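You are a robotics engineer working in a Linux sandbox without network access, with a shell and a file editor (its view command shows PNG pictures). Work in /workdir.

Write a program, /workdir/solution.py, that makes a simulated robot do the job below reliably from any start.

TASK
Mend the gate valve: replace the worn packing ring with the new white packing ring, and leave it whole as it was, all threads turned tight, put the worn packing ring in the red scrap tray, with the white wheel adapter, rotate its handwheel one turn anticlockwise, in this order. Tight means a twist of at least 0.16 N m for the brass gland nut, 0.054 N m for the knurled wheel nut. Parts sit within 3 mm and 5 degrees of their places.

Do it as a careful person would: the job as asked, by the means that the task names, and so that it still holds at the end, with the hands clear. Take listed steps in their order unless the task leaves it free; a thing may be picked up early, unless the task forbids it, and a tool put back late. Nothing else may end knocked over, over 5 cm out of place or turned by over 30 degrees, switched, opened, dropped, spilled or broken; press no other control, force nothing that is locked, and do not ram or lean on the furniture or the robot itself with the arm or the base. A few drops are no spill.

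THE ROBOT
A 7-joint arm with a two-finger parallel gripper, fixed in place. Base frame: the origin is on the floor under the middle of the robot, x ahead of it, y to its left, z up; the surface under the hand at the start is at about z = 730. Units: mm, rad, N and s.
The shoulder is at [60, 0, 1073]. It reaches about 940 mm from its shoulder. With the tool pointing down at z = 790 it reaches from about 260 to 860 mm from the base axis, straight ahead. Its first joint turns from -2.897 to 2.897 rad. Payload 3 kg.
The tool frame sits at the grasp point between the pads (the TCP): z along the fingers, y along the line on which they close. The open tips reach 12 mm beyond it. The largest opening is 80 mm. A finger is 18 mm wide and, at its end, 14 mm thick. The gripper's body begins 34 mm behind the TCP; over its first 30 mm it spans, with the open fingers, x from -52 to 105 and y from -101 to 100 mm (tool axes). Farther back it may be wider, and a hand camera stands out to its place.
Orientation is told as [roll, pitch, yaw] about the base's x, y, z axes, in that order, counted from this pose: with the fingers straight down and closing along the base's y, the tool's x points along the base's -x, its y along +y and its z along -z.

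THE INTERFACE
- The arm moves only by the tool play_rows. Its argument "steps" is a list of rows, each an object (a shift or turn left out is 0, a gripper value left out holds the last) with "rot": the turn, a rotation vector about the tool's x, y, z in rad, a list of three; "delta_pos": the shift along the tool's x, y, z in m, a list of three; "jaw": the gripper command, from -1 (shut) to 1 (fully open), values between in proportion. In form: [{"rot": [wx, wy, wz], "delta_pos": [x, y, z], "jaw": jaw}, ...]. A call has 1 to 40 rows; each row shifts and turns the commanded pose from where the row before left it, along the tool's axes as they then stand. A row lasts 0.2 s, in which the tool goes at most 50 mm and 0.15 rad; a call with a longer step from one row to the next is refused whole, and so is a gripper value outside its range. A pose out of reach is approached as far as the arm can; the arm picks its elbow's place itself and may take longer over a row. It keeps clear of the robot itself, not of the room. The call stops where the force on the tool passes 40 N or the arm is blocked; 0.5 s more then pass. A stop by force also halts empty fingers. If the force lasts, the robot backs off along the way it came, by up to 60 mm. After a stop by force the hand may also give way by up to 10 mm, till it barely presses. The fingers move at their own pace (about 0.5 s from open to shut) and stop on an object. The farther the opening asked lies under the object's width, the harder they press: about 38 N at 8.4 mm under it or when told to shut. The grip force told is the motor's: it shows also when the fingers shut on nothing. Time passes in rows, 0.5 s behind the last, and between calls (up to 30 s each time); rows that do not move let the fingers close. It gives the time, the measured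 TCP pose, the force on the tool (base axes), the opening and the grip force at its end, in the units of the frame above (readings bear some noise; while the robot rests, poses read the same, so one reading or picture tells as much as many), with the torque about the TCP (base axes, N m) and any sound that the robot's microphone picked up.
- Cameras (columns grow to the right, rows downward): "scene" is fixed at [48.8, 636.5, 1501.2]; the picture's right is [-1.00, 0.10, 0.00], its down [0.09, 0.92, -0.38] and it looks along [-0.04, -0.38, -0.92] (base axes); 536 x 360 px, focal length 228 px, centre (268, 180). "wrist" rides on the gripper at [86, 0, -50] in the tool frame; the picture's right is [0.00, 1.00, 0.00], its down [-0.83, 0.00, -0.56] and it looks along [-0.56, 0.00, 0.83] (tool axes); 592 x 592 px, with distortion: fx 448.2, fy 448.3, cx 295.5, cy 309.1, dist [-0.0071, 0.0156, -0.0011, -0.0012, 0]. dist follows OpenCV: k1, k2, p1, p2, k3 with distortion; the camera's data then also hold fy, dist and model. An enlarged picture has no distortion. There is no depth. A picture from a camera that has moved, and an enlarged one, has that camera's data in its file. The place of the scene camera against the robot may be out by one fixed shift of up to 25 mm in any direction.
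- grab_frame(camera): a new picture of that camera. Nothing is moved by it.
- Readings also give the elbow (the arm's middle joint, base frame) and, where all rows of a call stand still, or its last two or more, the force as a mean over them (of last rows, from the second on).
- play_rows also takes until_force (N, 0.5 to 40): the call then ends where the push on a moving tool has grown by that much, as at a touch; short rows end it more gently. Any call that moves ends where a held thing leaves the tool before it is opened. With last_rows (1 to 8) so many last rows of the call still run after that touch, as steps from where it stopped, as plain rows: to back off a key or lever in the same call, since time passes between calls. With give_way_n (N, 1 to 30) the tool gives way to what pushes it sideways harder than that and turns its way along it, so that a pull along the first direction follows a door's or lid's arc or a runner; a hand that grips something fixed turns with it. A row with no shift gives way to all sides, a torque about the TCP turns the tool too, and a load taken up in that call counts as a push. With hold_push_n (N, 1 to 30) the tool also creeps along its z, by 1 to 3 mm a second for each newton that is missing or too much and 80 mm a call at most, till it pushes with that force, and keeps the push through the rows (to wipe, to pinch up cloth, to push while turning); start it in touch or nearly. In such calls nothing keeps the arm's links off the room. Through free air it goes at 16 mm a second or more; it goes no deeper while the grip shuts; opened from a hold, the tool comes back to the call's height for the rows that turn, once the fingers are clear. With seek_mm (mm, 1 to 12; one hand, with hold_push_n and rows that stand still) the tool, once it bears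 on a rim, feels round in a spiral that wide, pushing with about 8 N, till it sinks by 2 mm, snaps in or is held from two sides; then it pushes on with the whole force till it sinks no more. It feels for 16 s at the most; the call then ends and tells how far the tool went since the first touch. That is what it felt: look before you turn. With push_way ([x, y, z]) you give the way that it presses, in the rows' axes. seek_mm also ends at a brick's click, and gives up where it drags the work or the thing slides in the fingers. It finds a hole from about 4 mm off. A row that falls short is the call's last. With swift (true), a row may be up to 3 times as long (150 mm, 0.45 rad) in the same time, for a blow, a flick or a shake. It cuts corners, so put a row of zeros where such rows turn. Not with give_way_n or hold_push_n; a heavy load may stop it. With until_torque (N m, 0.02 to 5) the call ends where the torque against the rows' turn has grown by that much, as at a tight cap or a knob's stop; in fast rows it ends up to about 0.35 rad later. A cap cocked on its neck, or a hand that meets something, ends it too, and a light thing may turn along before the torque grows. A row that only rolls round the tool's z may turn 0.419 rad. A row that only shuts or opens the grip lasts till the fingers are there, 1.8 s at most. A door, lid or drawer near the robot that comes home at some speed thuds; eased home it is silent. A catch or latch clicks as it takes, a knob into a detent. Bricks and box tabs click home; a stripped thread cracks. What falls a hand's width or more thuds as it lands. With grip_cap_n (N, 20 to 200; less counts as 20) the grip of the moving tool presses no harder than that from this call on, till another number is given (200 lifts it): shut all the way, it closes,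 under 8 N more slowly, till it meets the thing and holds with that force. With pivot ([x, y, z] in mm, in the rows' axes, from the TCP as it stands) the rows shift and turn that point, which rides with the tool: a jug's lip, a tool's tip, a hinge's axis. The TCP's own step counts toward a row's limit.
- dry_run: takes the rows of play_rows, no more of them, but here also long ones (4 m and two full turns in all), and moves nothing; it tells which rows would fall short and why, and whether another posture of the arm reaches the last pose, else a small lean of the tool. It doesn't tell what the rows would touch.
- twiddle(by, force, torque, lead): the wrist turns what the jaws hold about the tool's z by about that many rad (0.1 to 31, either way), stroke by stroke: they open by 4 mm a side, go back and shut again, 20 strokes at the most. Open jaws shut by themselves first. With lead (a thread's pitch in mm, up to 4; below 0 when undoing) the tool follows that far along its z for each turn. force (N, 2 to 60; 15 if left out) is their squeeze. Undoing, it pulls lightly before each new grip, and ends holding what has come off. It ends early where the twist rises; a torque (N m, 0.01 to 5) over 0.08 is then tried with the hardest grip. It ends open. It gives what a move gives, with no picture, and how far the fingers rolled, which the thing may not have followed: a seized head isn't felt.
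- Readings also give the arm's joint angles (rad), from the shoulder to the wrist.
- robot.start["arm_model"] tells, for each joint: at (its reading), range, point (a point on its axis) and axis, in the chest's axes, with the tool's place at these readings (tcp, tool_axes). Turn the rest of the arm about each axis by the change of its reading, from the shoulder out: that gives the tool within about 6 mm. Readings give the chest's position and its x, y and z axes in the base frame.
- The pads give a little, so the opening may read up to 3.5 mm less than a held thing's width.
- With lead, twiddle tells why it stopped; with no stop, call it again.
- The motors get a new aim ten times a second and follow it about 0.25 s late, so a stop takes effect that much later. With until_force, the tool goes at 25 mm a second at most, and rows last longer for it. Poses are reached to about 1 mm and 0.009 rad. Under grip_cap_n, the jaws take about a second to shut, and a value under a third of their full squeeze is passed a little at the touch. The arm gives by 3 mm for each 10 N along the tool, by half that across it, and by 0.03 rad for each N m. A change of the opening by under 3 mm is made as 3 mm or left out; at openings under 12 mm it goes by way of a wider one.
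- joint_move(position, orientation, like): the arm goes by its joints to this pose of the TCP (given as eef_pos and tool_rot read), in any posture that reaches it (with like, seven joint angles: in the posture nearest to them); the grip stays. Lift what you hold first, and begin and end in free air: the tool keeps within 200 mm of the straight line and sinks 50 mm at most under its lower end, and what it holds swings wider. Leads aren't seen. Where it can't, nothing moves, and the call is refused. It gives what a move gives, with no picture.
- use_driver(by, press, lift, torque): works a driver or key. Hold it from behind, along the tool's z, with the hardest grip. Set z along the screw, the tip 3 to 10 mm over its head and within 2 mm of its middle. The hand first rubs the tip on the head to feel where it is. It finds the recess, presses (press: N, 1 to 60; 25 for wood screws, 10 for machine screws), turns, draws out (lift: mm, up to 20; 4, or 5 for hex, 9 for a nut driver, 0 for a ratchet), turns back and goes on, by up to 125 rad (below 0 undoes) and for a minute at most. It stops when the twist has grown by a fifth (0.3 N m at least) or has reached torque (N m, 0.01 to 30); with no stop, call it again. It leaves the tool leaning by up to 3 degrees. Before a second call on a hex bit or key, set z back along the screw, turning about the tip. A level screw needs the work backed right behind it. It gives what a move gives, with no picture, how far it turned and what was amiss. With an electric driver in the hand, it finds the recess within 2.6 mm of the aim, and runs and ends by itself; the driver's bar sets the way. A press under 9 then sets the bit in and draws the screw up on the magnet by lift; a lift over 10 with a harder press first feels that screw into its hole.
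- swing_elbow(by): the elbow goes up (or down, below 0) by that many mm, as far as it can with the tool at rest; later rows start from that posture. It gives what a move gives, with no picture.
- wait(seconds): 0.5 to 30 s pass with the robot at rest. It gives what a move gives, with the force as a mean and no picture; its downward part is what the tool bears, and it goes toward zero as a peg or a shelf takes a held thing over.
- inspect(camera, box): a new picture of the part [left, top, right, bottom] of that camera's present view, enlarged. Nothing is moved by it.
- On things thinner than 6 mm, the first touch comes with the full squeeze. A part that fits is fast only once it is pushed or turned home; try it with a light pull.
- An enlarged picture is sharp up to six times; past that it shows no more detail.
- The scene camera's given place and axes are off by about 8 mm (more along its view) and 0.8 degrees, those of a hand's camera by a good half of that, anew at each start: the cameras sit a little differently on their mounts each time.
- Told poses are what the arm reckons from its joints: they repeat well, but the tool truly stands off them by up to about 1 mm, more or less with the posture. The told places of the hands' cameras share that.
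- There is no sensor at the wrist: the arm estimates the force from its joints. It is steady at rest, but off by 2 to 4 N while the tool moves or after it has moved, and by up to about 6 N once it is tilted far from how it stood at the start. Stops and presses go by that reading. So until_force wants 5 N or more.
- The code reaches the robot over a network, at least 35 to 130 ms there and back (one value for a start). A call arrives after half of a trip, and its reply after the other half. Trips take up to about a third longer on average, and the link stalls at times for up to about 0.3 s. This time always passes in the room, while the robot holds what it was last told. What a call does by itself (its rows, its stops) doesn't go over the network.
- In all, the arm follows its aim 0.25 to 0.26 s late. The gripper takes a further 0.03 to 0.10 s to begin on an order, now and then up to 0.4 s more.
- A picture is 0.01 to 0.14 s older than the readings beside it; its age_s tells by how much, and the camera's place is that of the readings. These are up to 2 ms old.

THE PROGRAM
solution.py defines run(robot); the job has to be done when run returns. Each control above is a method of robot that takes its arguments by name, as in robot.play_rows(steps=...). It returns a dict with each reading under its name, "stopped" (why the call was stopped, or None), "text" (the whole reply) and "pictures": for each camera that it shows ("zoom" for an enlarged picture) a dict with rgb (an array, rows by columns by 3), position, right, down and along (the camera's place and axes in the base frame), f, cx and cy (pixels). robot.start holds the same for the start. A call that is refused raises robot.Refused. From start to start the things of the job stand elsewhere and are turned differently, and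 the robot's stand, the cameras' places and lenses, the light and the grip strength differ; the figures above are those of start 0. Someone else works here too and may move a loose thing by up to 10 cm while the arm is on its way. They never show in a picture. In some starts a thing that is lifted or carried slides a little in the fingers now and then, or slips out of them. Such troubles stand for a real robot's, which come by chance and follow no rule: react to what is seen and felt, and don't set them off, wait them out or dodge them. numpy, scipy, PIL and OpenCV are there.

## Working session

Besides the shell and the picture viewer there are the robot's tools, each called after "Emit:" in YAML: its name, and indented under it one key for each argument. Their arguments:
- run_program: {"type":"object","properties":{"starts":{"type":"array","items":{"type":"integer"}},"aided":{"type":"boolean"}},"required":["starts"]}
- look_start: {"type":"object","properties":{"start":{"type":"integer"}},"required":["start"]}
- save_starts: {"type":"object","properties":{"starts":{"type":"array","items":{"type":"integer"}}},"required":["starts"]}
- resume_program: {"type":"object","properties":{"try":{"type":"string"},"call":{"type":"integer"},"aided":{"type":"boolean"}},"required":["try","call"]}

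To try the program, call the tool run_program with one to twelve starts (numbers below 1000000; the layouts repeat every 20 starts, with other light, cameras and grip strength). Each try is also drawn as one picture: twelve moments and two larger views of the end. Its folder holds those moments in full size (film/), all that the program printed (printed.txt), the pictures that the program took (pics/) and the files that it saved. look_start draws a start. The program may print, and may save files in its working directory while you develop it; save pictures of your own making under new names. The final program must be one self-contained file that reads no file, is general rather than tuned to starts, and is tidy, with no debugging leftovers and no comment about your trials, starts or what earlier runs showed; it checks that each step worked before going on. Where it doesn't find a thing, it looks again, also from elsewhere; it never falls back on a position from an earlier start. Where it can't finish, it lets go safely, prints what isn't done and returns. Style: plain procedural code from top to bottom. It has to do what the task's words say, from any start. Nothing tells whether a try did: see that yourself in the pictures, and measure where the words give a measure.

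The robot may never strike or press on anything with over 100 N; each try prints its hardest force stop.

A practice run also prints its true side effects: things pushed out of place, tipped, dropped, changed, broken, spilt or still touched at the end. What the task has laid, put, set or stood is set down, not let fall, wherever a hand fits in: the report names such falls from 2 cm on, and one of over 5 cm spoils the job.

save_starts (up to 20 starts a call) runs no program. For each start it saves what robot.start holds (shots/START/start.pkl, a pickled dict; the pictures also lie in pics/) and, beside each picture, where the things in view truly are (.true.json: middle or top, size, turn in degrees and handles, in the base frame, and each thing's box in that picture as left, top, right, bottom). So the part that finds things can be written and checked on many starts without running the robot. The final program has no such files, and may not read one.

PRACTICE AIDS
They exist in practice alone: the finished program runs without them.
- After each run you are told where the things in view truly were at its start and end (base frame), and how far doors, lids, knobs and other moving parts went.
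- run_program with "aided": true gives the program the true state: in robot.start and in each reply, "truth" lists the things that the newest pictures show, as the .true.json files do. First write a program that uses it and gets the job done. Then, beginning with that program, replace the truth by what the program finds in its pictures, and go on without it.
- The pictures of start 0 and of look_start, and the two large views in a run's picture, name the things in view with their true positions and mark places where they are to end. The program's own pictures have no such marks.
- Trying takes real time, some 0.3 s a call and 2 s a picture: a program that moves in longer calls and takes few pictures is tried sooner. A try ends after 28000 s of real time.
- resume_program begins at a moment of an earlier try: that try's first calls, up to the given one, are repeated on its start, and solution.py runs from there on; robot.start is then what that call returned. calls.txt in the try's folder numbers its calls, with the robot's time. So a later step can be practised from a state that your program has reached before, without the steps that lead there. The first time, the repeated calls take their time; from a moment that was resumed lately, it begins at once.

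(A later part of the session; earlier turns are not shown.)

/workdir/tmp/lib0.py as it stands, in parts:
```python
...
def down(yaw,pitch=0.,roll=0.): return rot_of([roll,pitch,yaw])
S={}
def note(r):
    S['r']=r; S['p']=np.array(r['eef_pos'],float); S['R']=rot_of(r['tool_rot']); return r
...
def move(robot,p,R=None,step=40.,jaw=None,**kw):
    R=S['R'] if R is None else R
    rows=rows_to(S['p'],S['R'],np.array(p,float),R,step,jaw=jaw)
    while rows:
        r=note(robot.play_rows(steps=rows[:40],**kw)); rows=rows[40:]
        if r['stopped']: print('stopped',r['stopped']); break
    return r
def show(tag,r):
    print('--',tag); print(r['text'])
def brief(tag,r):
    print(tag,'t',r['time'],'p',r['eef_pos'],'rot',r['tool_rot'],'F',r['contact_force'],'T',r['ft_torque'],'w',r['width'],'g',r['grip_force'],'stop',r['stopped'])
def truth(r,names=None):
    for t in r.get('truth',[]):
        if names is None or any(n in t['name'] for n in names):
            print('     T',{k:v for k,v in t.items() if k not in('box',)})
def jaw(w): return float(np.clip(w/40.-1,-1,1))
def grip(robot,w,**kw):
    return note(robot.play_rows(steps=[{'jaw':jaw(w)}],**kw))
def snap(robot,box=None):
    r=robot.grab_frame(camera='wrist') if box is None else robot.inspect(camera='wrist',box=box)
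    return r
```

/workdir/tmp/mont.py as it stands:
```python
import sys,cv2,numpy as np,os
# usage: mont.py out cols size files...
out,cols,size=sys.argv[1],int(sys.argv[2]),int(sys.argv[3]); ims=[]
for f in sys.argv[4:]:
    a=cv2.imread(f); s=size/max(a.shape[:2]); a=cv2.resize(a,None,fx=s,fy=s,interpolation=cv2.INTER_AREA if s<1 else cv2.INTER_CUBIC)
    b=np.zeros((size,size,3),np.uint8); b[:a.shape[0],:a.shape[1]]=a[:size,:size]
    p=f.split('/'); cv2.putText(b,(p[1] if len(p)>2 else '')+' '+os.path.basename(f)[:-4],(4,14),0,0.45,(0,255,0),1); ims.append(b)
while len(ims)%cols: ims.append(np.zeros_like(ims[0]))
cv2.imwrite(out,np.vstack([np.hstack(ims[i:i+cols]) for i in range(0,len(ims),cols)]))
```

Emit:
run_program:
  starts: [3]
  aided: true

```text
start 3: the program ran to its end; ended at 80 s after 10 calls; force stops 0; side effects: none; picture: runs/004_start3/film.png
truly, at the start (base frame, mm): white packing ring middle [465.0, 250.0, 748.0], turned -90.0 degrees; brass gland nut middle [445.0, -20.0, 824.0], turned -90.0 degrees; red practice handwheel middle [445.0, -20.0, 855.0], turned -90.0 degrees; knurled wheel nut middle [445.0, -20.0, 866.0], turned -90.0 degrees; red scrap tray top [617.0, 48.0, 734.0], turned 130.0 degrees; white wheel adapter middle [583.0, -197.0, 760.0], turned -97.0 degrees; brass valve stem middle [445.0, -20.0, 839.0], turned to -0.0 degrees (shut 0.0, open 1440.0); red scrap tray middle [617.0, 48.0, 743.0], turned 130.0 degrees; leaflet middle [816.0, -53.0, 863.0], turned -90.0 degrees
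truly, at the end (base frame, mm): white packing ring middle [465.0, 250.0, 748.0], turned -90.0 degrees; brass gland nut middle [445.0, -20.0, 824.0], turned -90.0 degrees; red practice handwheel middle [445.0, -20.0, 855.0], turned -90.0 degrees; knurled wheel nut middle [445.0, -20.0, 869.0], turned -109.0 degrees; red scrap tray top [617.0, 48.0, 734.0], turned 130.0 degrees; white wheel adapter middle [583.0, -197.0, 760.0], turned -97.0 degrees; red scrap tray middle [617.0, 48.0, 743.0], turned 130.0 degrees; leaflet middle [816.0, -53.0, 863.0], turned -90.0 degrees
truly, parts that move: brass valve stem turns from 0 (shut) to 1440 (open) degrees: -0 at the start, -0 to -0 on the way, 0 at the end
a t 1.6 p [444.9, -19.7, 920.3] rot [-0.004, 0.0, 0.002] F [0.3, 0.2, -0.4] T [0.15, -0.05, 0.14] w 80.1 g 0.0 stop None
shut t 2.8 p [444.8, -19.7, 920.3] rot [-0.002, 0.0, 0.002] F [0.5, 0.0, -0.5] T [0.16, -0.01, 0.12] w 0.0 g 31.9 stop None
open t 4.0 p [444.8, -19.7, 920.3] rot [-0.002, 0.0, 0.002] F [0.4, 0.1, -0.4] T [0.15, -0.03, 0.14] w 30.0 g 0.0 stop None
a t 5.8 p [445.2, -19.7, 874.0] rot [-0.002, 0.0, 0.0] F [-0.4, -0.5, 0.9] T [0.17, -0.03, 0.12] w 30.0 g 0.0 stop None
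-- tw
time: 79.8
eef_pos: [445.3, -19.4, 877.9]
tool_rot: [-0.002, 0.007, 3.136]
contact_force: [-0.1, 0.0, 0.8]
mean force: [-0.03, 0.08, 0.86]
ft_torque: [0.06, -0.04, 0.14]
width: 27.7
grip_force: 0.1
joint angles: [0.14, -0.086, -0.199, 2.779, -0.035, 0.44, -3.163]
elbow: [115.1, -9.1, 1395.0]
chest position: [0.1, -0.0, 1072.9]
chest axes: [[1.0, 0.0, 0.0], [0.0, 1.0, 0.0], [0.0, 0.0, 1.0]]
fingers rolled: -18.85
strokes: 7
     T {'name': 'white packing ring', 'centre': [465.0, 250.0, 748.0], 'size': [15.0, 15.0, 8.0], 'yaw': -90.0, 'tilt': 0, 'foot_top_z': [744.0, 752.0]}
     T {'name': 'brass gland nut', 'centre': [445.0, -20.0, 824.0], 'size': [24.0, 28.0, 26.0], 'yaw': -90.0, 'tilt': 0, 'foot_top_z': [811.0, 837.0]}
     T {'name': 'red practice handwheel', 'centre': [445.0, -20.0, 855.0], 'size': [58.0, 52.0, 10.0], 'yaw': -90.0, 'tilt': 0, 'foot_top_z': [850.0, 861.0]}
     T {'name': 'knurled wheel nut', 'centre': [445.0, -20.0, 869.0], 'size': [18.0, 17.0, 14.0], 'yaw': -109.0, 'tilt': 0, 'foot_top_z': [862.0, 876.0]}
     T {'name': 'red scrap tray', 'top': [617.0, 48.0, 734.0], 'size': [104.0, 84.0], 'yaw': 130.0}
     T {'name': 'white wheel adapter', 'centre': [583.0, -197.0, 760.0], 'size': [72.0, 72.0, 60.0], 'yaw': -97.0, 'tilt': 0, 'foot_top_z': [730.0, 790.0]}
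     T {'name': 'red scrap tray', 'centre': [617.0, 48.0, 743.0], 'size': [110.0, 90.0, 26.0], 'yaw': 130.0, 'tilt': 0, 'foot_top_z': [730.0, 756.0]}
     T {'name': 'leaflet', 'centre': [816.0, -53.0, 863.0], 'size': [420.0, 193.0, 265.0], 'yaw': -90.0, 'tilt': 0, 'foot_top_z': [730.0, 995.0]}
```

```bash
cd /workdir; P=runs/004_start3/pics; ls $P | grep png; python3 tmp/mont.py tmp/a.png 3 500 $(ls $P/*.png | tail -5)
```

```text
000_scene.png
000_wrist.png
003_wrist.png
004_zoom.png
006_zoom.png
009_zoom.png
012_wrist.png
```

View /workdir/tmp/a.png

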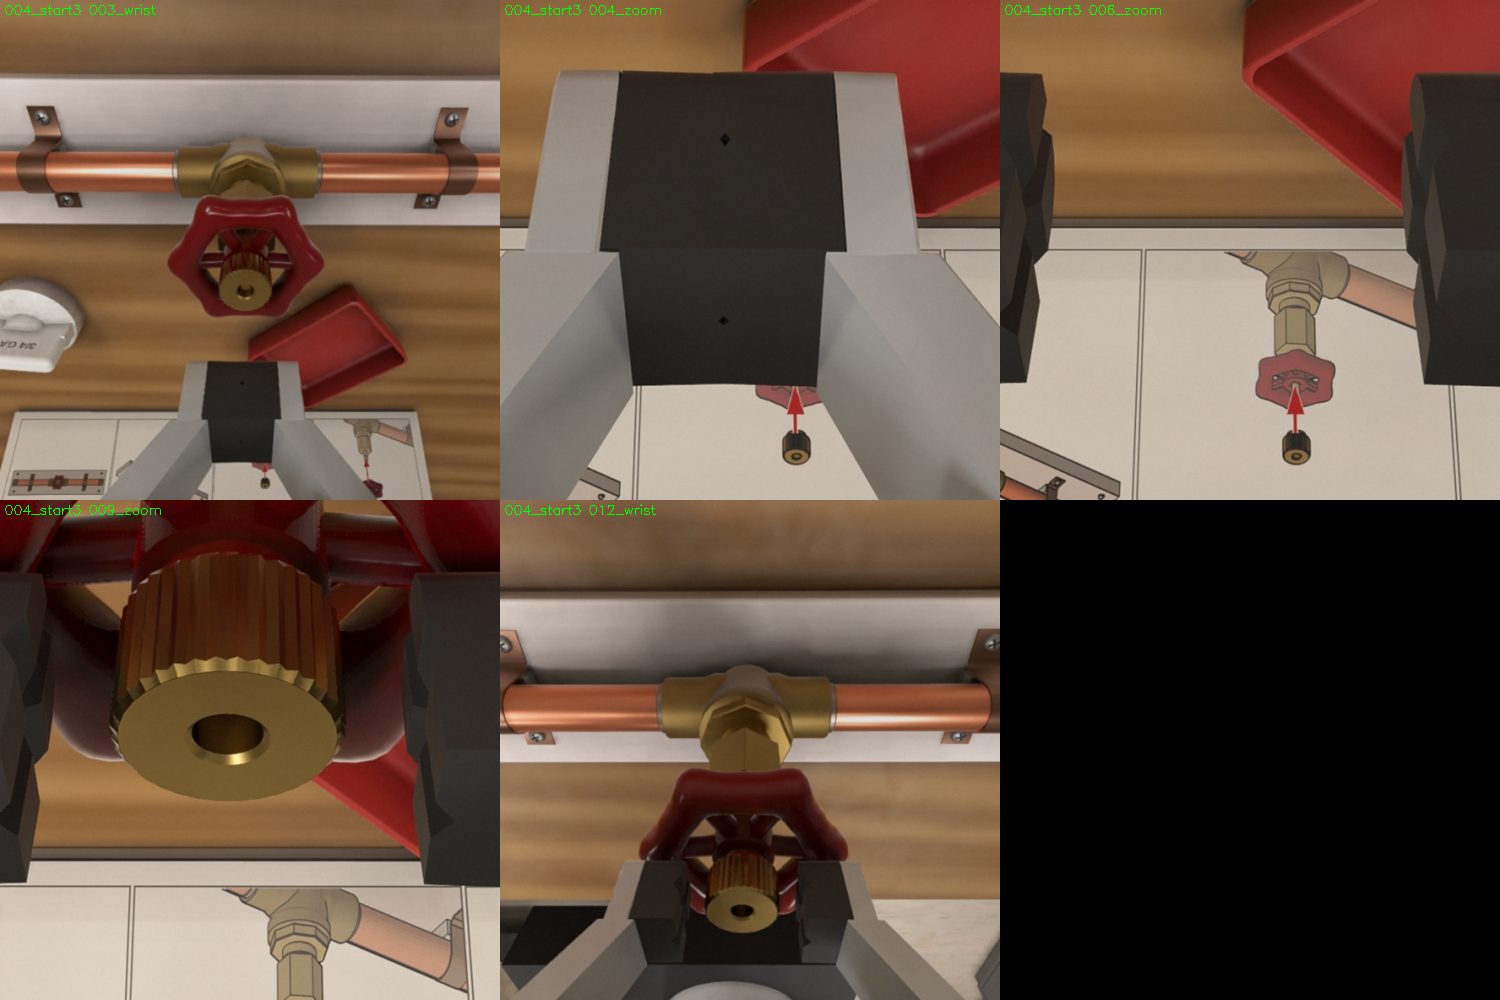

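```bash
cd /workdir; cat >> tmp/lib0.py <<'E'
def extra(tag,r):
    brief(tag,r)
    print('     ',{k:v for k,v in r.items() if k not in('text','time','eef_pos','tool_rot','contact_force','ft_torque','width','grip_force','elbow','chest position','chest axes','truth','pictures','stopped','arm_model')})
def yaw_now(): return S['r']['tool_rot'][2]
def turn_to(robot,yaw,p=None,**kw):
    j7=S['r']['joint angles'][6]
    d=(yaw-yaw_now()+np.pi)%(2*np.pi)-np.pi
    d=min((d-2*np.pi,d,d+2*np.pi),key=lambda a:abs(j7-a+0.785) if abs(j7-a+0.785)>2.7 else abs(a)*1e-3)
    n=int(np.ceil(abs(d)/0.4))
    if n: note(robot.play_rows(steps=[{'rot':[0,0,-d/n]}]*n))
    return move(robot,S['p'] if p is None else p,down(yaw),**kw)
E
cat tmp/lib0.py > solution.py; cat >> solution.py <<'E'
def run(robot):
    print(robot.start.keys())
    V=np.array([445,-20.])
    r=note(robot.twiddle(by=-31,force=20,lead=-1.0)); show('tw',r); 
    r=snap(robot); truth(r,['nut'])
    if S['r']['grip_force']<3:
        r=note(robot.twiddle(by=-31,force=20,lead=-1.0)); show('tw',r); 
        r=snap(robot); truth(r,['nut'])
    r=move(robot,S['p']+[0,0,30],step=5); extra('up',r)
    r=snap(robot); truth(r,['nut'])
    r=snap(robot,[200,300,392,492]);
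E
```

```text
(no output)
```

Emit:
resume_program:
  try: "004_start3"
  call: 9
  aided: true

```text
start 3: the program ran to its end; ended at 99 s after 5 calls; force stops 0; side effects: wheel nut is still touched; picture: runs/005_start3/film.png
truly, at the start (base frame, mm): white packing ring middle [465.0, 250.0, 748.0], turned -90.0 degrees; brass gland nut middle [445.0, -20.0, 824.0], turned -90.0 degrees; red practice handwheel middle [445.0, -20.0, 855.0], turned -90.0 degrees; knurled wheel nut middle [445.0, -20.0, 866.0], turned -90.0 degrees; red scrap tray top [617.0, 48.0, 734.0], turned 130.0 degrees; white wheel adapter middle [583.0, -197.0, 760.0], turned -97.0 degrees; brass valve stem middle [445.0, -20.0, 839.0], turned to -0.0 degrees (shut 0.0, open 1440.0); red scrap tray middle [617.0, 48.0, 743.0], turned 130.0 degrees; leaflet middle [816.0, -53.0, 863.0], turned -90.0 degrees
truly, at the end (base frame, mm): white packing ring middle [465.0, 250.0, 748.0], turned -90.0 degrees; brass gland nut middle [445.0, -20.0, 824.0], turned -90.0 degrees; red practice handwheel middle [445.0, -20.0, 855.0], turned -90.0 degrees; knurled wheel nut middle [445.0, -20.0, 904.0], turned 82.0 degrees; red scrap tray top [617.0, 48.0, 734.0], turned 130.0 degrees; white wheel adapter middle [583.0, -197.0, 760.0], turned -97.0 degrees; brass valve stem middle [445.0, -20.0, 839.0], turned to 0.0 degrees (shut 0.0, open 1440.0); red scrap tray middle [617.0, 48.0, 743.0], turned 130.0 degrees; leaflet middle [816.0, -53.0, 863.0], turned -90.0 degrees
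truly, parts that move: brass valve stem turns from 0 (shut) to 1440 (open) degrees: -0 at the start, -0 to -0 on the way, 0 at the end
dict_keys(['stopped', 'text', 'time', 'eef_pos', 'tool_rot', 'contact_force', 'mean force', 'ft_torque', 'width', 'grip_force', 'joint angles', 'elbow', 'chest position', 'chest axes', 'fingers rolled', 'strokes', 'truth', 'pictures', 'arm_model'])
-- tw
time: 96.3
eef_pos: [444.5, -19.0, 883.5]
tool_rot: [0.005, 0.009, -2.974]
contact_force: [-0.4, -0.7, -1.0]
ft_torque: [0.07, -0.04, 0.04]
width: 16.8
grip_force: 17.7
joint angles: [0.162, -0.106, -0.222, 2.78, -0.059, 0.457, -3.314]
elbow: [109.1, -10.0, 1396.1]
chest position: [0.1, -0.0, 1072.9]
chest axes: [[1.0, 0.0, 0.0], [0.0, 1.0, 0.0], [0.0, 0.0, 1.0]]
fingers rolled: -3.316
strokes: 2
stopped: it has come off its thread and is still held
     T {'name': 'brass gland nut', 'centre': [445.0, -20.0, 824.0], 'size': [24.0, 28.0, 26.0], 'yaw': -90.0, 'tilt': 0, 'foot_top_z': [811.0, 837.0]}
     T {'name': 'knurled wheel nut', 'centre': [445.0, -20.0, 874.0], 'size': [18.0, 17.0, 14.0], 'yaw': 82.0, 'tilt': 1, 'foot_top_z': [867.0, 881.0]}
up t 98.3 p [444.2, -19.3, 913.6] rot [0.005, 0.009, -2.974] F [0.2, -0.1, -1.3] T [0.01, 0.01, 0.11] w 16.5 g 41.1 stop None
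      {'joint angles': [0.154, -0.202, -0.216, 2.77, -0.087, 0.56, -3.295], "joints allow a turn about the tool's z of": [5.585, -0.349]}
     T {'name': 'brass gland nut', 'centre': [445.0, -20.0, 824.0], 'size': [24.0, 28.0, 26.0], 'yaw': -90.0, 'tilt': 0, 'foot_top_z': [811.0, 837.0]}
     T {'name': 'knurled wheel nut', 'centre': [445.0, -20.0, 904.0], 'size': [18.0, 17.0, 14.0], 'yaw': 82.0, 'tilt': 1, 'foot_top_z': [897.0, 911.0]}
```

```bash
cd /workdir; cat >> tmp/lib0.py <<'E'
def proj(cam,P):
    d=np.asarray(P,float)-cam['position']; z=d@cam['along']
    return np.array([cam['cx']+cam['f']*(d@cam['right'])/z, cam['cy']+cam['f']*(d@cam['down'])/z])
CP=np.array([86,0,-50.]);CR=np.array([[0,1,0],[-0.827,0,-0.562],[-0.562,0,0.827]])
def zoom_at(robot,P,mm):
    q=CR@(S['R'].T@(np.asarray(P,float)-S['p'])-CP); u=295.5+448.2*q[0]/q[2]; v=309.1+448.2*q[1]/q[2]; h=max(448.2*mm/q[2]/2,20)
    u=np.clip(u,h,592-h); v=np.clip(v,h,592-h)
    return snap(robot,[int(u-h),int(v-h),int(u-h)+int(2*h),int(v-h)+int(2*h)])
def set_down(robot,xy,z,w):
    r=move(robot,[*xy,S['p'][2]]); r=move(robot,[*xy,z+6]); 
    r=move(robot,[*xy,z-3],step=1.0,until_force=5); extra('touch',r)
    r=grip(robot,w); r=move(robot,[*xy,z+50]); 
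E
cat tmp/lib0.py > solution.py; cat >> solution.py <<'E'
def run(robot):
    note(robot.start)
    V=np.array([445,-20.])
    r=turn_to(robot,0); extra('t',r)
    zoom_at(robot,[*V,880],70)
    set_down(robot,[340,-130],746.5,30); r=zoom_at(robot,[340,-130,737],60); truth(r,['nut'])
    r=move(robot,[340,-130,920]); r=move(robot,[*V,900],jaw=1)
    zoom_at(robot,[*V,860],40)
    r=turn_to(robot,np.pi/2,[*V,900]); 
    r=move(robot,[*V,858],step=10); extra('wheel',r); snap(robot)
    r=grip(robot,0,grip_cap_n=25); extra('g',r); snap(robot)
    r=move(robot,[*V,900],step=4,until_force=20); extra('up',r); r=snap(robot); truth(r,['wheel','stem'])
    r=turn_to(robot,0); 
    set_down(robot,[330,-40],743,80); r=zoom_at(robot,[330,-40,737],80); truth(r,['wheel'])
    r=move(robot,[330,-40,920]); r=move(robot,[*V,890],jaw=1)
    zoom_at(robot,[*V,850],50)
    r=move(robot,[400,-20,870],down(0,-0.5)); zoom_at(robot,[*V,850],50)
E
```

```text
(no output)
```

Emit:
resume_program:
  try: "005_start3"
  call: 12
  aided: true

```text
start 3: the program ran to its end; ended at 136 s after 33 calls; force stops 1, the hardest at 40 N; side effects: none; picture: runs/006_start3/film.png
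truly, at the start (base frame, mm): white packing ring middle [465.0, 250.0, 748.0], turned -90.0 degrees; brass gland nut middle [445.0, -20.0, 824.0], turned -90.0 degrees; red practice handwheel middle [445.0, -20.0, 855.0], turned -90.0 degrees; knurled wheel nut middle [445.0, -20.0, 866.0], turned -90.0 degrees; red scrap tray top [617.0, 48.0, 734.0], turned 130.0 degrees; white wheel adapter middle [583.0, -197.0, 760.0], turned -97.0 degrees; brass valve stem middle [445.0, -20.0, 839.0], turned to -0.0 degrees (shut 0.0, open 1440.0); red scrap tray middle [617.0, 48.0, 743.0], turned 130.0 degrees; leaflet middle [816.0, -53.0, 863.0], turned -90.0 degrees
truly, at the end (base frame, mm): white packing ring middle [465.0, 250.0, 748.0], turned -90.0 degrees; brass gland nut middle [445.0, -20.0, 824.0], turned -90.0 degrees; red practice handwheel middle [331.0, -38.0, 735.0], turned 179.0 degrees; knurled wheel nut middle [339.0, -130.0, 737.0], turned -109.0 degrees; red scrap tray top [617.0, 48.0, 734.0], turned 130.0 degrees; white wheel adapter middle [583.0, -197.0, 760.0], turned -97.0 degrees; brass valve stem middle [445.0, -20.0, 839.0], turned to -0.0 degrees (shut 0.0, open 1440.0); red scrap tray middle [617.0, 48.0, 743.0], turned 130.0 degrees; leaflet middle [816.0, -53.0, 863.0], turned -90.0 degrees
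truly, parts that move: brass valve stem turns from 0 (shut) to 1440 (open) degrees: -0 at the start, -0 to -0 on the way, -0 at the end
.0], 'size': [18.0, 17.0, 14.0], 'yaw': -109.0, 'tilt': 0, 'foot_top_z': [730.0, 744.0]}
wheel t 115.7 p [444.8, -19.9, 857.8] rot [0.0, -0.002, 1.56] F [0.4, -0.4, 1.3] T [-0.04, 0.09, 0.11] w 80.1 g 0.1 stop None
      {'joint angles': [-0.054, -0.016, 0.002, 2.775, 0.007, 0.382, -1.618], "joints allow a turn about the tool's z of": [3.665, -1.92]}
g t 117.7 p [445.0, -19.4, 857.8] rot [0.0, -0.002, 1.569] F [0.3, 0.6, 1.0] T [-0.04, 0.12, 0.36] w 49.3 g 23.4 stop None
      {'mean force': [0.63, 0.15, 1.14], 'joint angles': [-0.052, -0.016, 0.002, 2.773, 0.005, 0.384, -1.625], "joints allow a turn about the tool's z of": [3.665, -1.92]}
up t 120.6 p [444.6, -19.6, 899.6] rot [0.0, -0.002, 1.559] F [0.7, -0.4, -0.6] T [0.02, 0.14, 0.05] w 49.3 g 23.4 stop None
      {'joint angles': [-0.052, -0.152, 0.0, 2.77, 0.003, 0.524, -1.613], "joints allow a turn about the tool's z of": [3.84, -2.094], 'heard': 'pop'}
     T {'name': 'red practice handwheel', 'centre': [445.0, -20.0, 897.0], 'size': [58.0, 52.0, 10.0], 'yaw': -91.0, 'tilt': 0, 'foot_top_z': [892.0, 902.0]}
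     T {'name': 'white wheel adapter', 'centre': [583.0, -197.0, 760.0], 'size': [72.0, 72.0, 60.0], 'yaw': -97.0, 'tilt': 0, 'foot_top_z': [730.0, 790.0]}
     T {'name': 'brass valve stem', 'centre': [445.0, -20.0, 839.0], 'moves': 'turns', 'axis': [0.0, 0.0, 1.0], 'pivot': [445.0, -20.0, 850.0], 'now': -0.0, 'shut_open': [0.0, 1440.0]}
stopped stopped in row 9: the force on the tool passed its limit at 40 N (the readings are from after the stop); the commanded pose is now the measured one
touch t 129.2 p [330.1, -39.5, 742.3] rot [-0.002, -0.002, -0.014] F [-1.5, -0.1, 3.6] T [0.02, 0.05, 0.05] w 49.0 g 23.2 stop stopped in row 9: the force on the tool passed its limit at 40 N (the readings are from after the stop); the commanded pose is now the measured one
      {'joint angles': [-1.827, -0.716, 2.189, 2.82, 1.799, 0.579, -1.33], "joints allow a turn about the tool's z of": [3.491, -2.443], 'stops so far': '1, the hardest at 40 N', 'stopped in row 9': 'the force on the tool passed its limit at 40 N (the readings are from after the stop); the commanded pose is now the measured one'}
     T {'name': 'red practice handwheel', 'centre': [331.0, -38.0, 735.0], 'size': [58.0, 52.0, 10.0], 'yaw': 179.0, 'tilt': 0, 'foot_top_z': [730.0, 740.0]}
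     T {'name': 'white wheel adapter', 'centre': [583.0, -197.0, 760.0], 'size': [72.0, 72.0, 60.0], 'yaw': -97.0, 'tilt': 0, 'foot_top_z': [730.0, 790.0]}
```

```bash
cd /workdir; head -12 runs/006_start3/printed.txt | cut -c1-400; cat runs/006_start3/calls.txt | tr '\n' ';'; P=runs/006_start3/pics; python3 tmp/mont.py tmp/a.png 3 500 $(ls $P/*.png | tail -9)
```

```text
t t 101.5 p [444.3, -18.8, 912.8] rot [-0.002, 0.002, -0.005] F [0.9, -0.4, -0.4] T [0.05, 0.14, 0.03] w 16.5 g 40.4 stop None
      {'joint angles': [-0.209, -0.194, 0.171, 2.765, 0.058, 0.571, -0.084], "joints allow a turn about the tool's z of": [2.269, -3.665]}
stopped stopped in row 7: the force on the tool changed by as much as was asked; the commanded pose now lies on the row's line, as far along as the tool got
touch t 106.8 p [340.3, -129.7, 747.4] rot [-0.004, 0.003, -0.01] F [-3.7, 0.9, 10.4] T [0.11, -0.02, 0.06] w 16.5 g 40.7 stop stopped in row 7: the force on the tool changed by as much as was asked; the commanded pose now lies on the row's line, as far along as the tool got
      {'joint angles': [-0.417, 0.33, -0.019, 2.92, -0.023, -0.106, -0.401], "joints allow a turn about the tool's z of": [3.491, -4.189], 'stopped in row 7': "the force on the tool changed by as much as was asked; the commanded pose now lies on the row's line, as far along as the tool got"}
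     T {'name': 'brass gland nut', 'centre': [445.0, -20.0, 824.0], 'size': [24.0, 28.0, 26.0], 'yaw': -90.0, 'tilt': 0, 'foot_top_z': [811.0, 837.0]}
     T {'name': 'knurled wheel nut', 'centre': [339.0, -130.0, 737.0], 'size': [18.0, 17.0, 14.0], 'yaw': -109.0, 'tilt': 0, 'foot_top_z': [730.0, 744.0]}
wheel t 115.7 p [444.8, -19.9, 857.8] rot [0.0, -0.002, 1.56] F [0.4, -0.4, 1.3] T [-0.04, 0.09, 0.11] w 80.1 g 0.1 stop None
      {'joint angles': [-0.054, -0.016, 0.002, 2.775, 0.007, 0.382, -1.618], "joints allow a turn about the tool's z of": [3.665, -1.92]}
g t 117.7 p [445.0, -19.4, 857.8] rot [0.0, -0.002, 1.569] F [0.3, 0.6, 1.0] T [-0.04, 0.12, 0.36] w 49.3 g 23.4 stop None
      {'mean force': [0.63, 0.15, 1.14], 'joint angles': [-0.052, -0.016, 0.002, 2.773, 0.005, 0.384, -1.625], "joints allow a turn about the tool's z of": [3.665, -1.92]}
up t 120.6 p [444.6, -19.6, 899.6] rot [0.0, -0.002, 1.559] F [0.7, -0.4, -0.6] T [0.02, 0.14, 0.05] w 49.3 g 23.4 stop None
1 1.6 s play_rows;2 2.8 s play_rows;3 2.9 s grab_frame;4 3.0 s inspect;5 4.0 s play_rows;6 4.2 s inspect;7 5.8 s play_rows;8 6.0 s inspect;9 79.8 s twiddle;10 96.3 s twiddle;11 96.5 s grab_frame;12 98.3 s play_rows;13 100.7 s play_rows;14 101.5 s play_rows;15 101.6 s inspect;16 103.0 s play_rows;17 104.7 s play_rows;18 106.8 s play_rows;19 107.8 s play_rows;20 108.8 s play_rows;21 108.9 s inspect;22 110.4 s play_rows;23 111.8 s play_rows;24 111.9 s inspect;25 113.3 s play_rows;26 114.1 s play_rows;27 115.7 s play_rows;28 115.8 s grab_frame;29 117.7 s play_rows;30 117.8 s grab_frame;31 120.6 s play_rows;32 120.8 s grab_frame;33 122.3 s play_rows;34 123.1 s play_rows;35 125.2 s play_rows;36 126.7 s play_rows;37 129.2 s play_rows;38 130.6 s play_rows;39 131.6 s play_rows;40 131.7 s inspect;41 133.2 s play_rows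;42 134.6 s play_rows;43 134.7 s inspect;44 136.2 s play_rows;45 136.3 s inspect;
```

View /workdir/tmp/a.png

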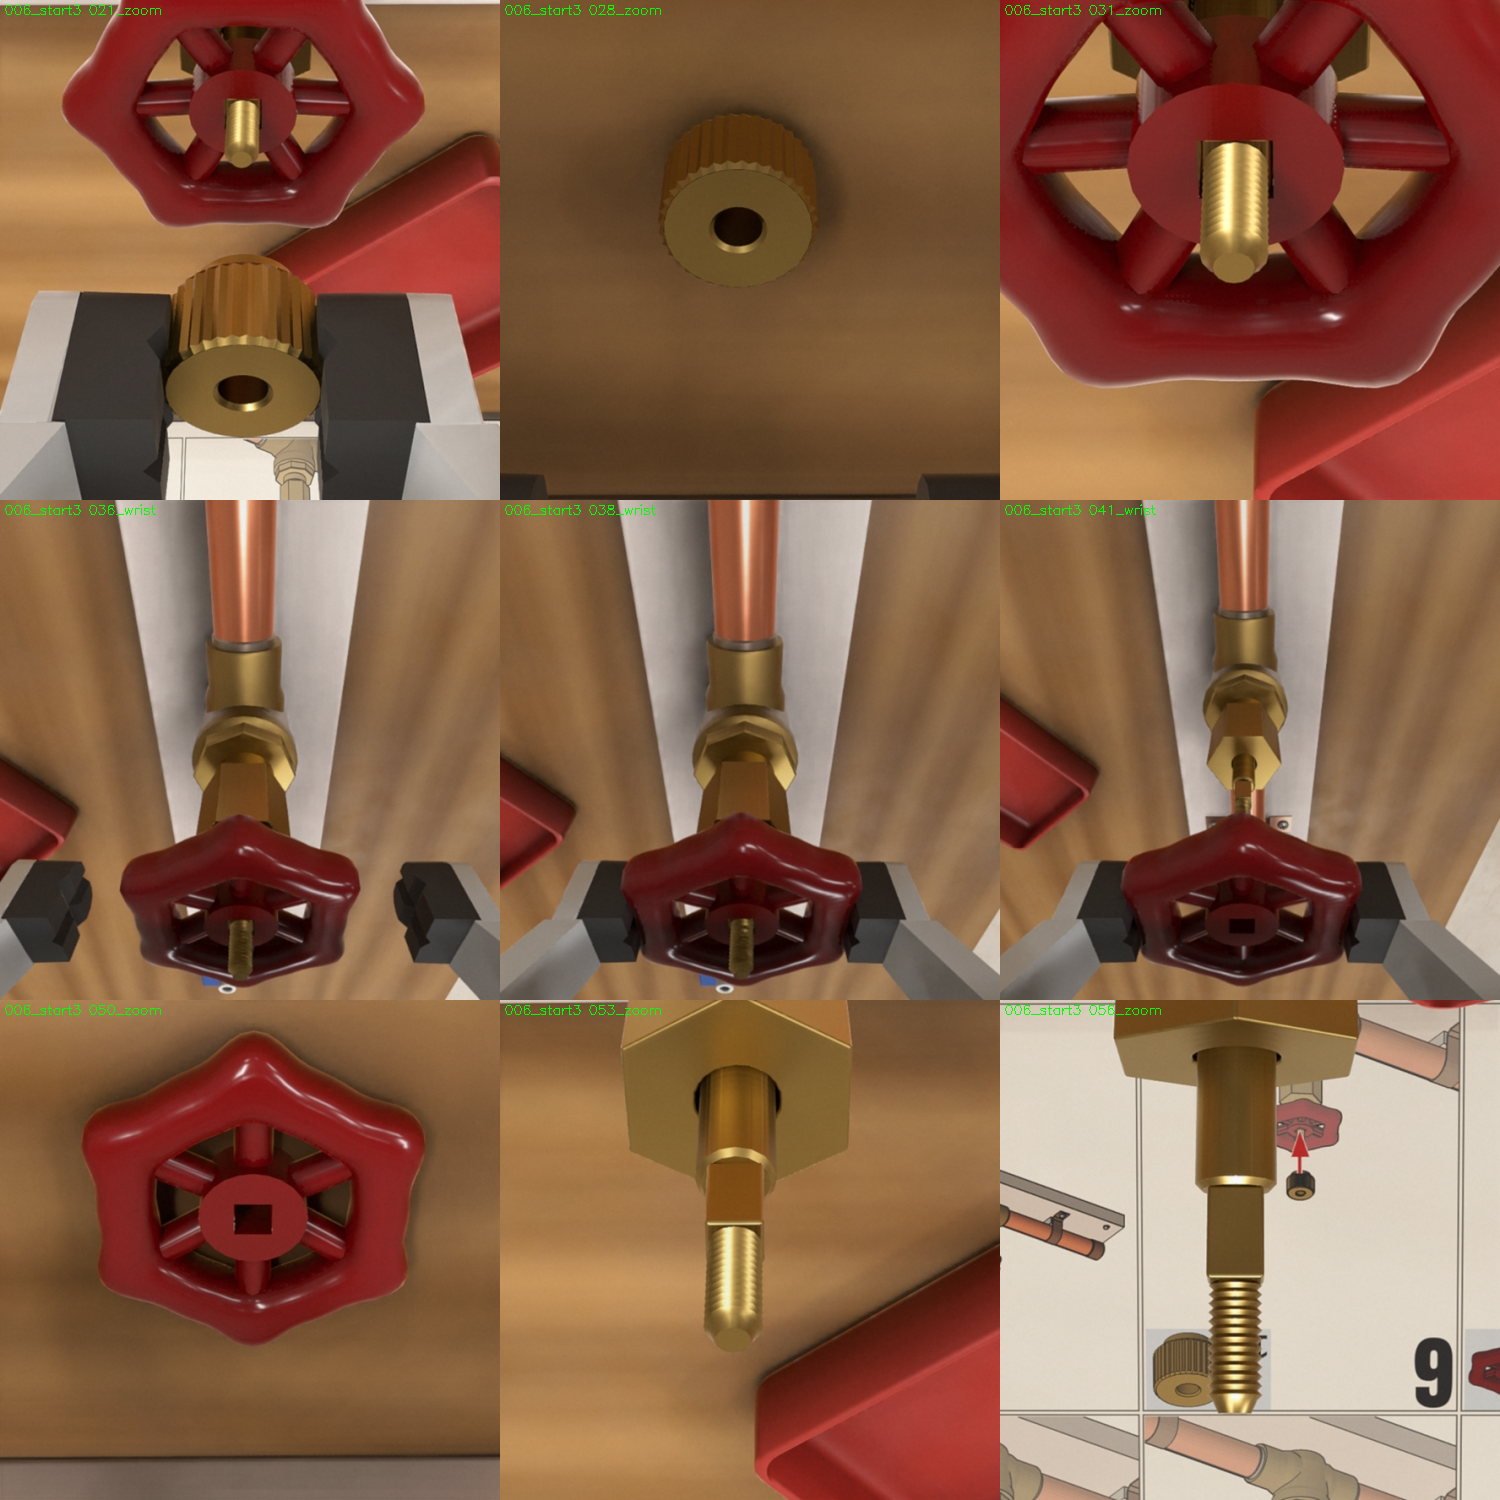

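```bash
cd /workdir; cat tmp/lib0.py > solution.py; cat >> solution.py <<'E'
def run(robot):
    note(robot.start)
    V=np.array([445,-20.])
    r=move(robot,[*V,890],down(0),jaw=jaw(40)); extra('a',r)
    r=move(robot,[*V,850],step=10); extra('a',r)
    r=move(robot,[*V,828],step=1,until_force=6); extra('palm',r); snap(robot)
    r=move(robot,[*V,max(S['p'][2]+2,836)],step=2); extra('a',r)
    for i in range(4):
        r=note(robot.twiddle(by=-31,force=30,lead=-1.5)); extra('tw',r); 
        r=snap(robot); truth(r,['gland','stem'])
        if S['r']['grip_force']>3: break
    r=move(robot,[*V,S['p'][2]+62],step=4,until_force=15); extra('up',r)
    r=turn_to(robot,0); 
    r=snap(robot); truth(r)
E
```

```text
(no output)
```

Emit:
resume_program:
  try: "006_start3"
  call: 42
  aided: true

```text
start 3: the program ran to its end; ended at 231 s after 13 calls; force stops 0; side effects: gland nut is still touched; picture: runs/007_start3/film.png
truly, at the start (base frame, mm): white packing ring middle [465.0, 250.0, 748.0], turned -90.0 degrees; brass gland nut middle [445.0, -20.0, 824.0], turned -90.0 degrees; red practice handwheel middle [445.0, -20.0, 855.0], turned -90.0 degrees; knurled wheel nut middle [445.0, -20.0, 866.0], turned -90.0 degrees; red scrap tray top [617.0, 48.0, 734.0], turned 130.0 degrees; white wheel adapter middle [583.0, -197.0, 760.0], turned -97.0 degrees; brass valve stem middle [445.0, -20.0, 839.0], turned to -0.0 degrees (shut 0.0, open 1440.0); red scrap tray middle [617.0, 48.0, 743.0], turned 130.0 degrees; leaflet middle [816.0, -53.0, 863.0], turned -90.0 degrees
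truly, at the end (base frame, mm): white packing ring middle [465.0, 250.0, 748.0], turned -90.0 degrees; brass gland ring middle [445.0, -20.0, 829.0], turned -90.0 degrees; brass gland nut middle [447.0, -21.0, 897.0], turned 90.0 degrees; red practice handwheel middle [330.0, -38.0, 735.0], turned -180.0 degrees; knurled wheel nut middle [340.0, -131.0, 737.0], turned -109.0 degrees; worn packing ring middle [445.0, -20.0, 822.0], turned -90.0 degrees; red scrap tray top [617.0, 48.0, 734.0], turned 130.0 degrees; white wheel adapter middle [583.0, -197.0, 760.0], turned -97.0 degrees; brass valve stem middle [445.0, -20.0, 839.0], turned to 0.0 degrees (shut 0.0, open 1440.0); red scrap tray middle [617.0, 48.0, 743.0], turned 130.0 degrees; leaflet middle [816.0, -53.0, 863.0], turned -90.0 degrees
truly, parts that move: brass valve stem turns from 0 (shut) to 1440 (open) degrees: -0 at the start, -0 to -0 on the way, 0 at the end
es': 'turns', 'axis': [0.0, 0.0, 1.0], 'pivot': [445.0, -20.0, 850.0], 'now': -0.0, 'shut_open': [0.0, 1440.0]}
tw t 223.9 p [445.6, -20.2, 845.9] rot [-0.002, -0.002, -3.114] F [-0.3, 0.4, -0.9] T [0.0, 0.07, -0.02] w 23.8 g 24.9 stop it has come off its thread and is still held
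      {'joint angles': [-2.08, -0.063, 2.065, 2.766, 0.166, 0.353, -3.339], 'fingers rolled': -3.316, 'strokes': 2}
     T {'name': 'brass gland nut', 'centre': [445.0, -21.0, 834.0], 'size': [24.0, 28.0, 26.0], 'yaw': -89.0, 'tilt': 0, 'foot_top_z': [821.0, 847.0]}
     T {'name': 'brass valve stem', 'centre': [445.0, -20.0, 839.0], 'moves': 'turns', 'axis': [0.0, 0.0, 1.0], 'pivot': [445.0, -20.0, 850.0], 'now': 0.0, 'shut_open': [0.0, 1440.0]}
up t 227.9 p [445.6, -20.4, 908.6] rot [-0.002, -0.002, -3.114] F [0.4, 1.3, -0.2] T [-0.17, 0.0, -0.02] w 23.8 g 24.5 stop None
      {'joint angles': [-2.262, 0.302, 2.133, 2.744, -0.45, 0.613, -2.899], "joints allow a turn about the tool's z of": [5.061, -1.222]}
     T {'name': 'white packing ring', 'centre': [465.0, 250.0, 748.0], 'size': [15.0, 15.0, 8.0], 'yaw': -90.0, 'tilt': 0, 'foot_top_z': [744.0, 752.0]}
     T {'name': 'brass gland ring', 'centre': [445.0, -20.0, 829.0], 'size': [16.0, 16.0, 7.0], 'yaw': -90.0, 'tilt': 0, 'foot_top_z': [826.0, 833.0]}
     T {'name': 'brass gland nut', 'centre': [447.0, -21.0, 897.0], 'size': [24.0, 28.0, 26.0], 'yaw': 90.0, 'tilt': 0, 'foot_top_z': [883.0, 910.0]}
     T {'name': 'red practice handwheel', 'centre': [330.0, -38.0, 735.0], 'size': [58.0, 52.0, 10.0], 'yaw': -180.0, 'tilt': 0, 'foot_top_z': [730.0, 740.0]}
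     T {'name': 'worn packing ring', 'centre': [445.0, -20.0, 822.0], 'size': [15.0, 15.0, 8.0], 'yaw': -90.0, 'tilt': 0, 'foot_top_z': [818.0, 826.0]}
     T {'name': 'red scrap tray', 'top': [617.0, 48.0, 734.0], 'size': [104.0, 84.0], 'yaw': 130.0}
     T {'name': 'white wheel adapter', 'centre': [583.0, -197.0, 760.0], 'size': [72.0, 72.0, 60.0], 'yaw': -97.0, 'tilt': 0, 'foot_top_z': [730.0, 790.0]}
     T {'name': 'brass valve stem', 'centre': [445.0, -20.0, 839.0], 'moves': 'turns', 'axis': [0.0, 0.0, 1.0], 'pivot': [445.0, -20.0, 850.0], 'now': 0.0, 'shut_open': [0.0, 1440.0]}
     T {'name': 'red scrap tray', 'centre': [617.0, 48.0, 743.0], 'size': [110.0, 90.0, 26.0], 'yaw': 130.0, 'tilt': 0, 'foot_top_z': [730.0, 756.0]}
     T {'name': 'leaflet', 'centre': [816.0, -53.0, 863.0], 'size': [420.0, 193.0, 265.0], 'yaw': -90.0, 'tilt': 0, 'foot_top_z': [730.0, 995.0]}
```

```bash
cd /workdir; head -16 runs/007_start3/printed.txt | cut -c1-330; tail -13 runs/007_start3/calls.txt | tr '\n' ';'; P=runs/007_start3/pics; python3 tmp/mont.py tmp/a.png 2 592 $(ls $P/*.png | tail -4)
```

```text
a t 135.8 p [443.8, -20.4, 890.2] rot [0.002, 0.0, 0.002] F [-0.7, -0.8, -0.7] T [0.12, -0.11, 0.0] w 48.2 g 0.1 stop None
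      {'joint angles': [-1.375, -0.648, 1.466, 2.697, 0.984, 0.805, -0.742], "joints allow a turn about the tool's z of": [2.967, -3.316]}
a t 137.4 p [445.2, -20.0, 850.1] rot [0.0, 0.0, 0.002] F [0.3, -0.5, 0.0] T [0.08, 0.03, 0.04] w 39.8 g 0.2 stop None
      {'joint angles': [-1.557, -0.595, 1.695, 2.684, 1.072, 0.686, -0.794], "joints allow a turn about the tool's z of": [2.967, -3.491]}
stopped stopped in row 18: the force on the tool changed by as much as was asked; the commanded pose now lies on the row's line, as far along as the tool got
palm t 141.6 p [445.2, -19.8, 835.5] rot [0.0, -0.002, 0.002] F [0.1, -0.4, 0.1] T [0.09, 0.08, 0.08] w 39.8 g 0.2 stop stopped in row 18: the force on the tool changed by as much as was asked; the commanded pose now lies on the row's line, as far along as the tool got
      {'joint angles': [-1.632, -0.592, 1.785, 2.674, 1.115, 0.653, -0.822], "joints allow a turn about the tool's z of": [2.967, -3.316], 'stopped in row 18': "the force on the tool changed by as much as was asked; the commanded pose now lies on the row's line, as far along as the tool got"}
a t 142.8 p [445.6, -19.9, 837.1] rot [0.002, 0.0, 0.002] F [-0.3, -0.2, -0.8] T [0.04, 0.05, 0.1] w 39.8 g 0.1 stop None
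      {'joint angles': [-1.625, -0.592, 1.777, 2.674, 1.11, 0.656, -0.819], "joints allow a turn about the tool's z of": [2.967, -3.316]}
tw t 207.0 p [444.4, -19.8, 839.7] rot [0.002, 0.002, 2.988] F [1.0, -0.3, -0.1] T [0.03, 0.14, 0.03] w 37.8 g 0.0 stop None
      {'mean force': [0.89, -0.35, -0.15], 'joint angles': [-2.073, -0.105, 2.086, 2.766, 0.278, 0.333, -3.236], 'fingers rolled': -15.533, 'strokes': 6}
     T {'name': 'brass gland nut', 'centre': [445.0, -20.0, 827.0], 'size': [24.0, 28.0, 26.0], 'yaw': 81.0, 'tilt': 0, 'foot_top_z': [814.0, 841.0]}
     T {'name': 'brass valve stem', 'centre': [445.0, -20.0, 839.0], 'moves': 'turns', 'axis': [0.0, 0.0, 1.0], 'pivot': [445.0, -20.0, 850.0], 'now': -0.0, 'shut_open': [0.0, 1440.0]}
tw t 223.9 p [445.6, -20.2, 845.9] rot [-0.002, -0.002, -3.114] F [-0.3, 0.4, -0.9] T [0.0, 0.07, -0.02] w 23.8 g 24.9 stop it has come off its thread and is still held
      {'joint angles': [-2.08, -0.063, 2.065, 2.766, 0.166, 0.353, -3.339], 'fingers rolled': -3.316, 'strokes': 2}
     T {'name': 'brass gland nut', 'centre': [445.0, -21.0, 834.0], 'size': [24.0, 28.0, 26.0], 'yaw': -89.0, 'tilt': 0, 'foot_top_z': [821.0, 847.0]}
43 135.8 s play_rows;44 137.4 s play_rows;45 141.6 s play_rows;46 141.7 s grab_frame;47 142.8 s play_rows;48 207.0 s twiddle;49 207.1 s grab_frame;50 223.9 s twiddle;51 224.0 s grab_frame;52 227.9 s play_rows;53 230.3 s play_rows;54 231.1 s play_rows;55 231.2 s grab_frame;
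```

View /workdir/tmp/a.png

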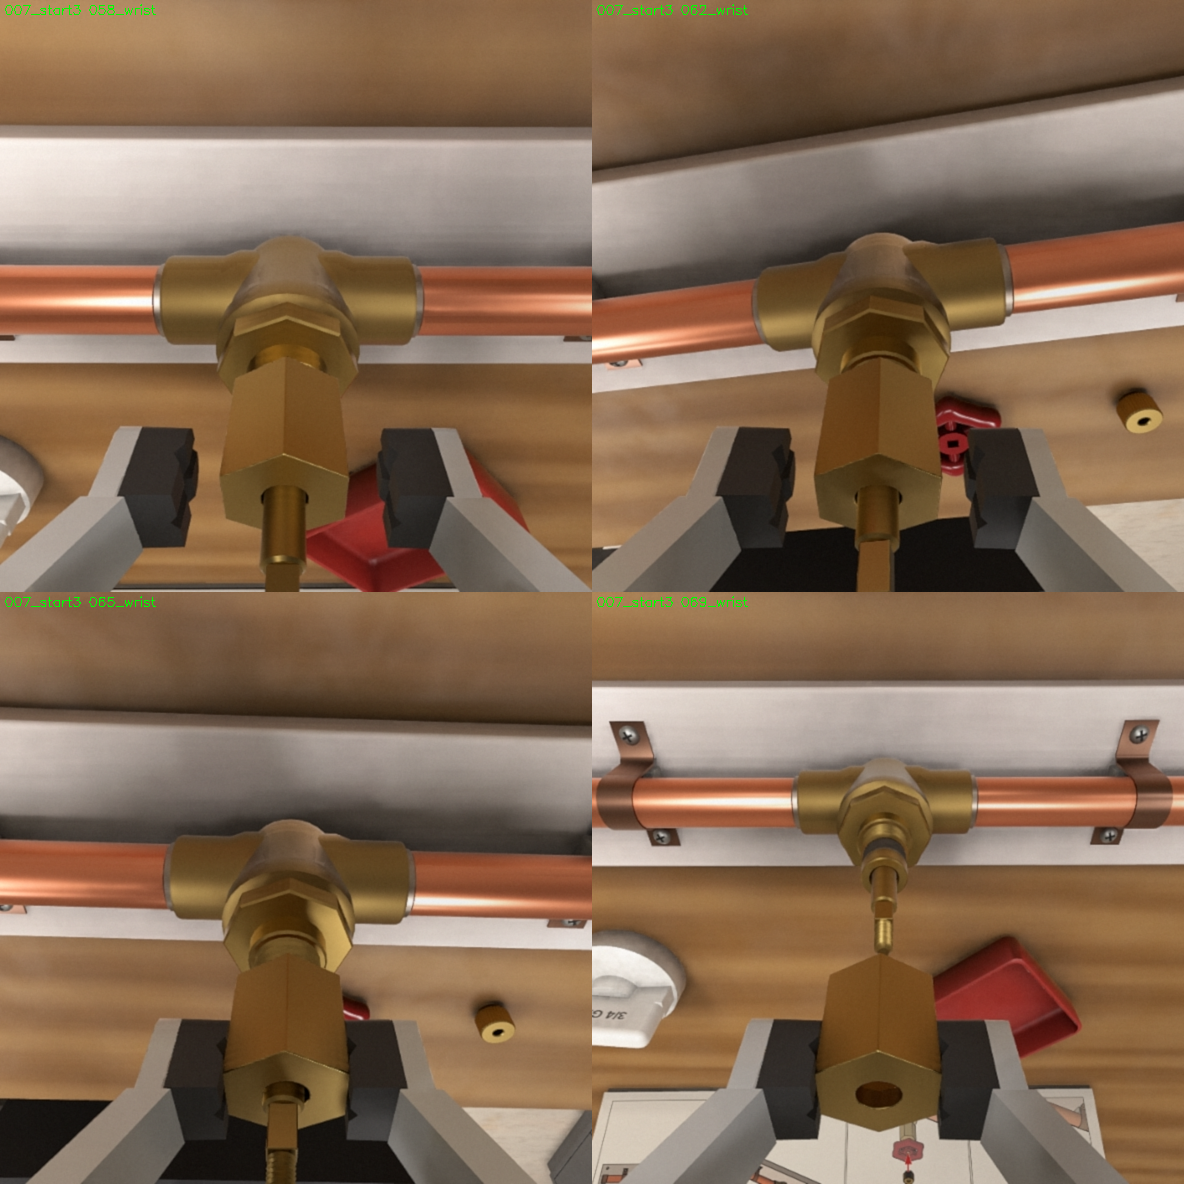

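```bash
cd /workdir; cat tmp/lib0.py > solution.py; cat >> solution.py <<'E'
def run(robot):
    note(robot.start)
    V=np.array([445,-20.])
    set_down(robot,[540,-60],755.5,45); r=zoom_at(robot,[540,-60,745],60); truth(r,['gland'])
    r=move(robot,[540,-60,950]);
    r=note(robot.joint_move(position=[445,-20,950],orientation=[0,0,0],like=[0,-0.2,0,2.7,0,0.6,0])); extra('jm',r)
    r=move(robot,[*V,890],down(0),jaw=1); zoom_at(robot,[*V,825],50)
    r=move(robot,[400,-20,850],down(0,-0.7)); extra('side',r); zoom_at(robot,[*V,825],50);  zoom_at(robot,[*V,840],80)
    r=move(robot,[*V,890],down(0),jaw=jaw(30));
    r=move(robot,[*V,850],step=10); r=move(robot,[*V,839.5],step=3); extra('a',r); zoom_at(robot,[*V,829],50)
    r=grip(robot,0,grip_cap_n=20); extra('g',r); zoom_at(robot,[*V,829],50)
    r=move(robot,[*V,900],step=4,until_force=15); extra('up',r); r=zoom_at(robot,[*V,880],60); truth(r,['ring'])
    set_down(robot,[540,-120],740.5,35); r=zoom_at(robot,[540,-120,735],60); truth(r,['ring'])
    r=move(robot,[540,-120,900]);
    r=move(robot,[*V,890],down(0),jaw=jaw(30)); zoom_at(robot,[*V,825],50)
    r=move(robot,[*V,845],step=10); r=move(robot,[*V,830],step=0.5,until_force=5); extra('palm',r); 
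    r=move(robot,[*V,S['p'][2]+0.5],step=0.5); extra('palm',r); zoom_at(robot,[*V,825],50)
    r=grip(robot,0,grip_cap_n=20); extra('g',r); zoom_at(robot,[*V,825],50)
    r=move(robot,[*V,845],step=1,until_force=25); extra('up',r);  r=zoom_at(robot,[*V,830],50); truth(r,['ring'])
    r=move(robot,[*V,900],step=4,until_force=25); extra('up',r); r=zoom_at(robot,[*V,880],60); truth(r,['ring'])
E
```

```text
(no output)
```

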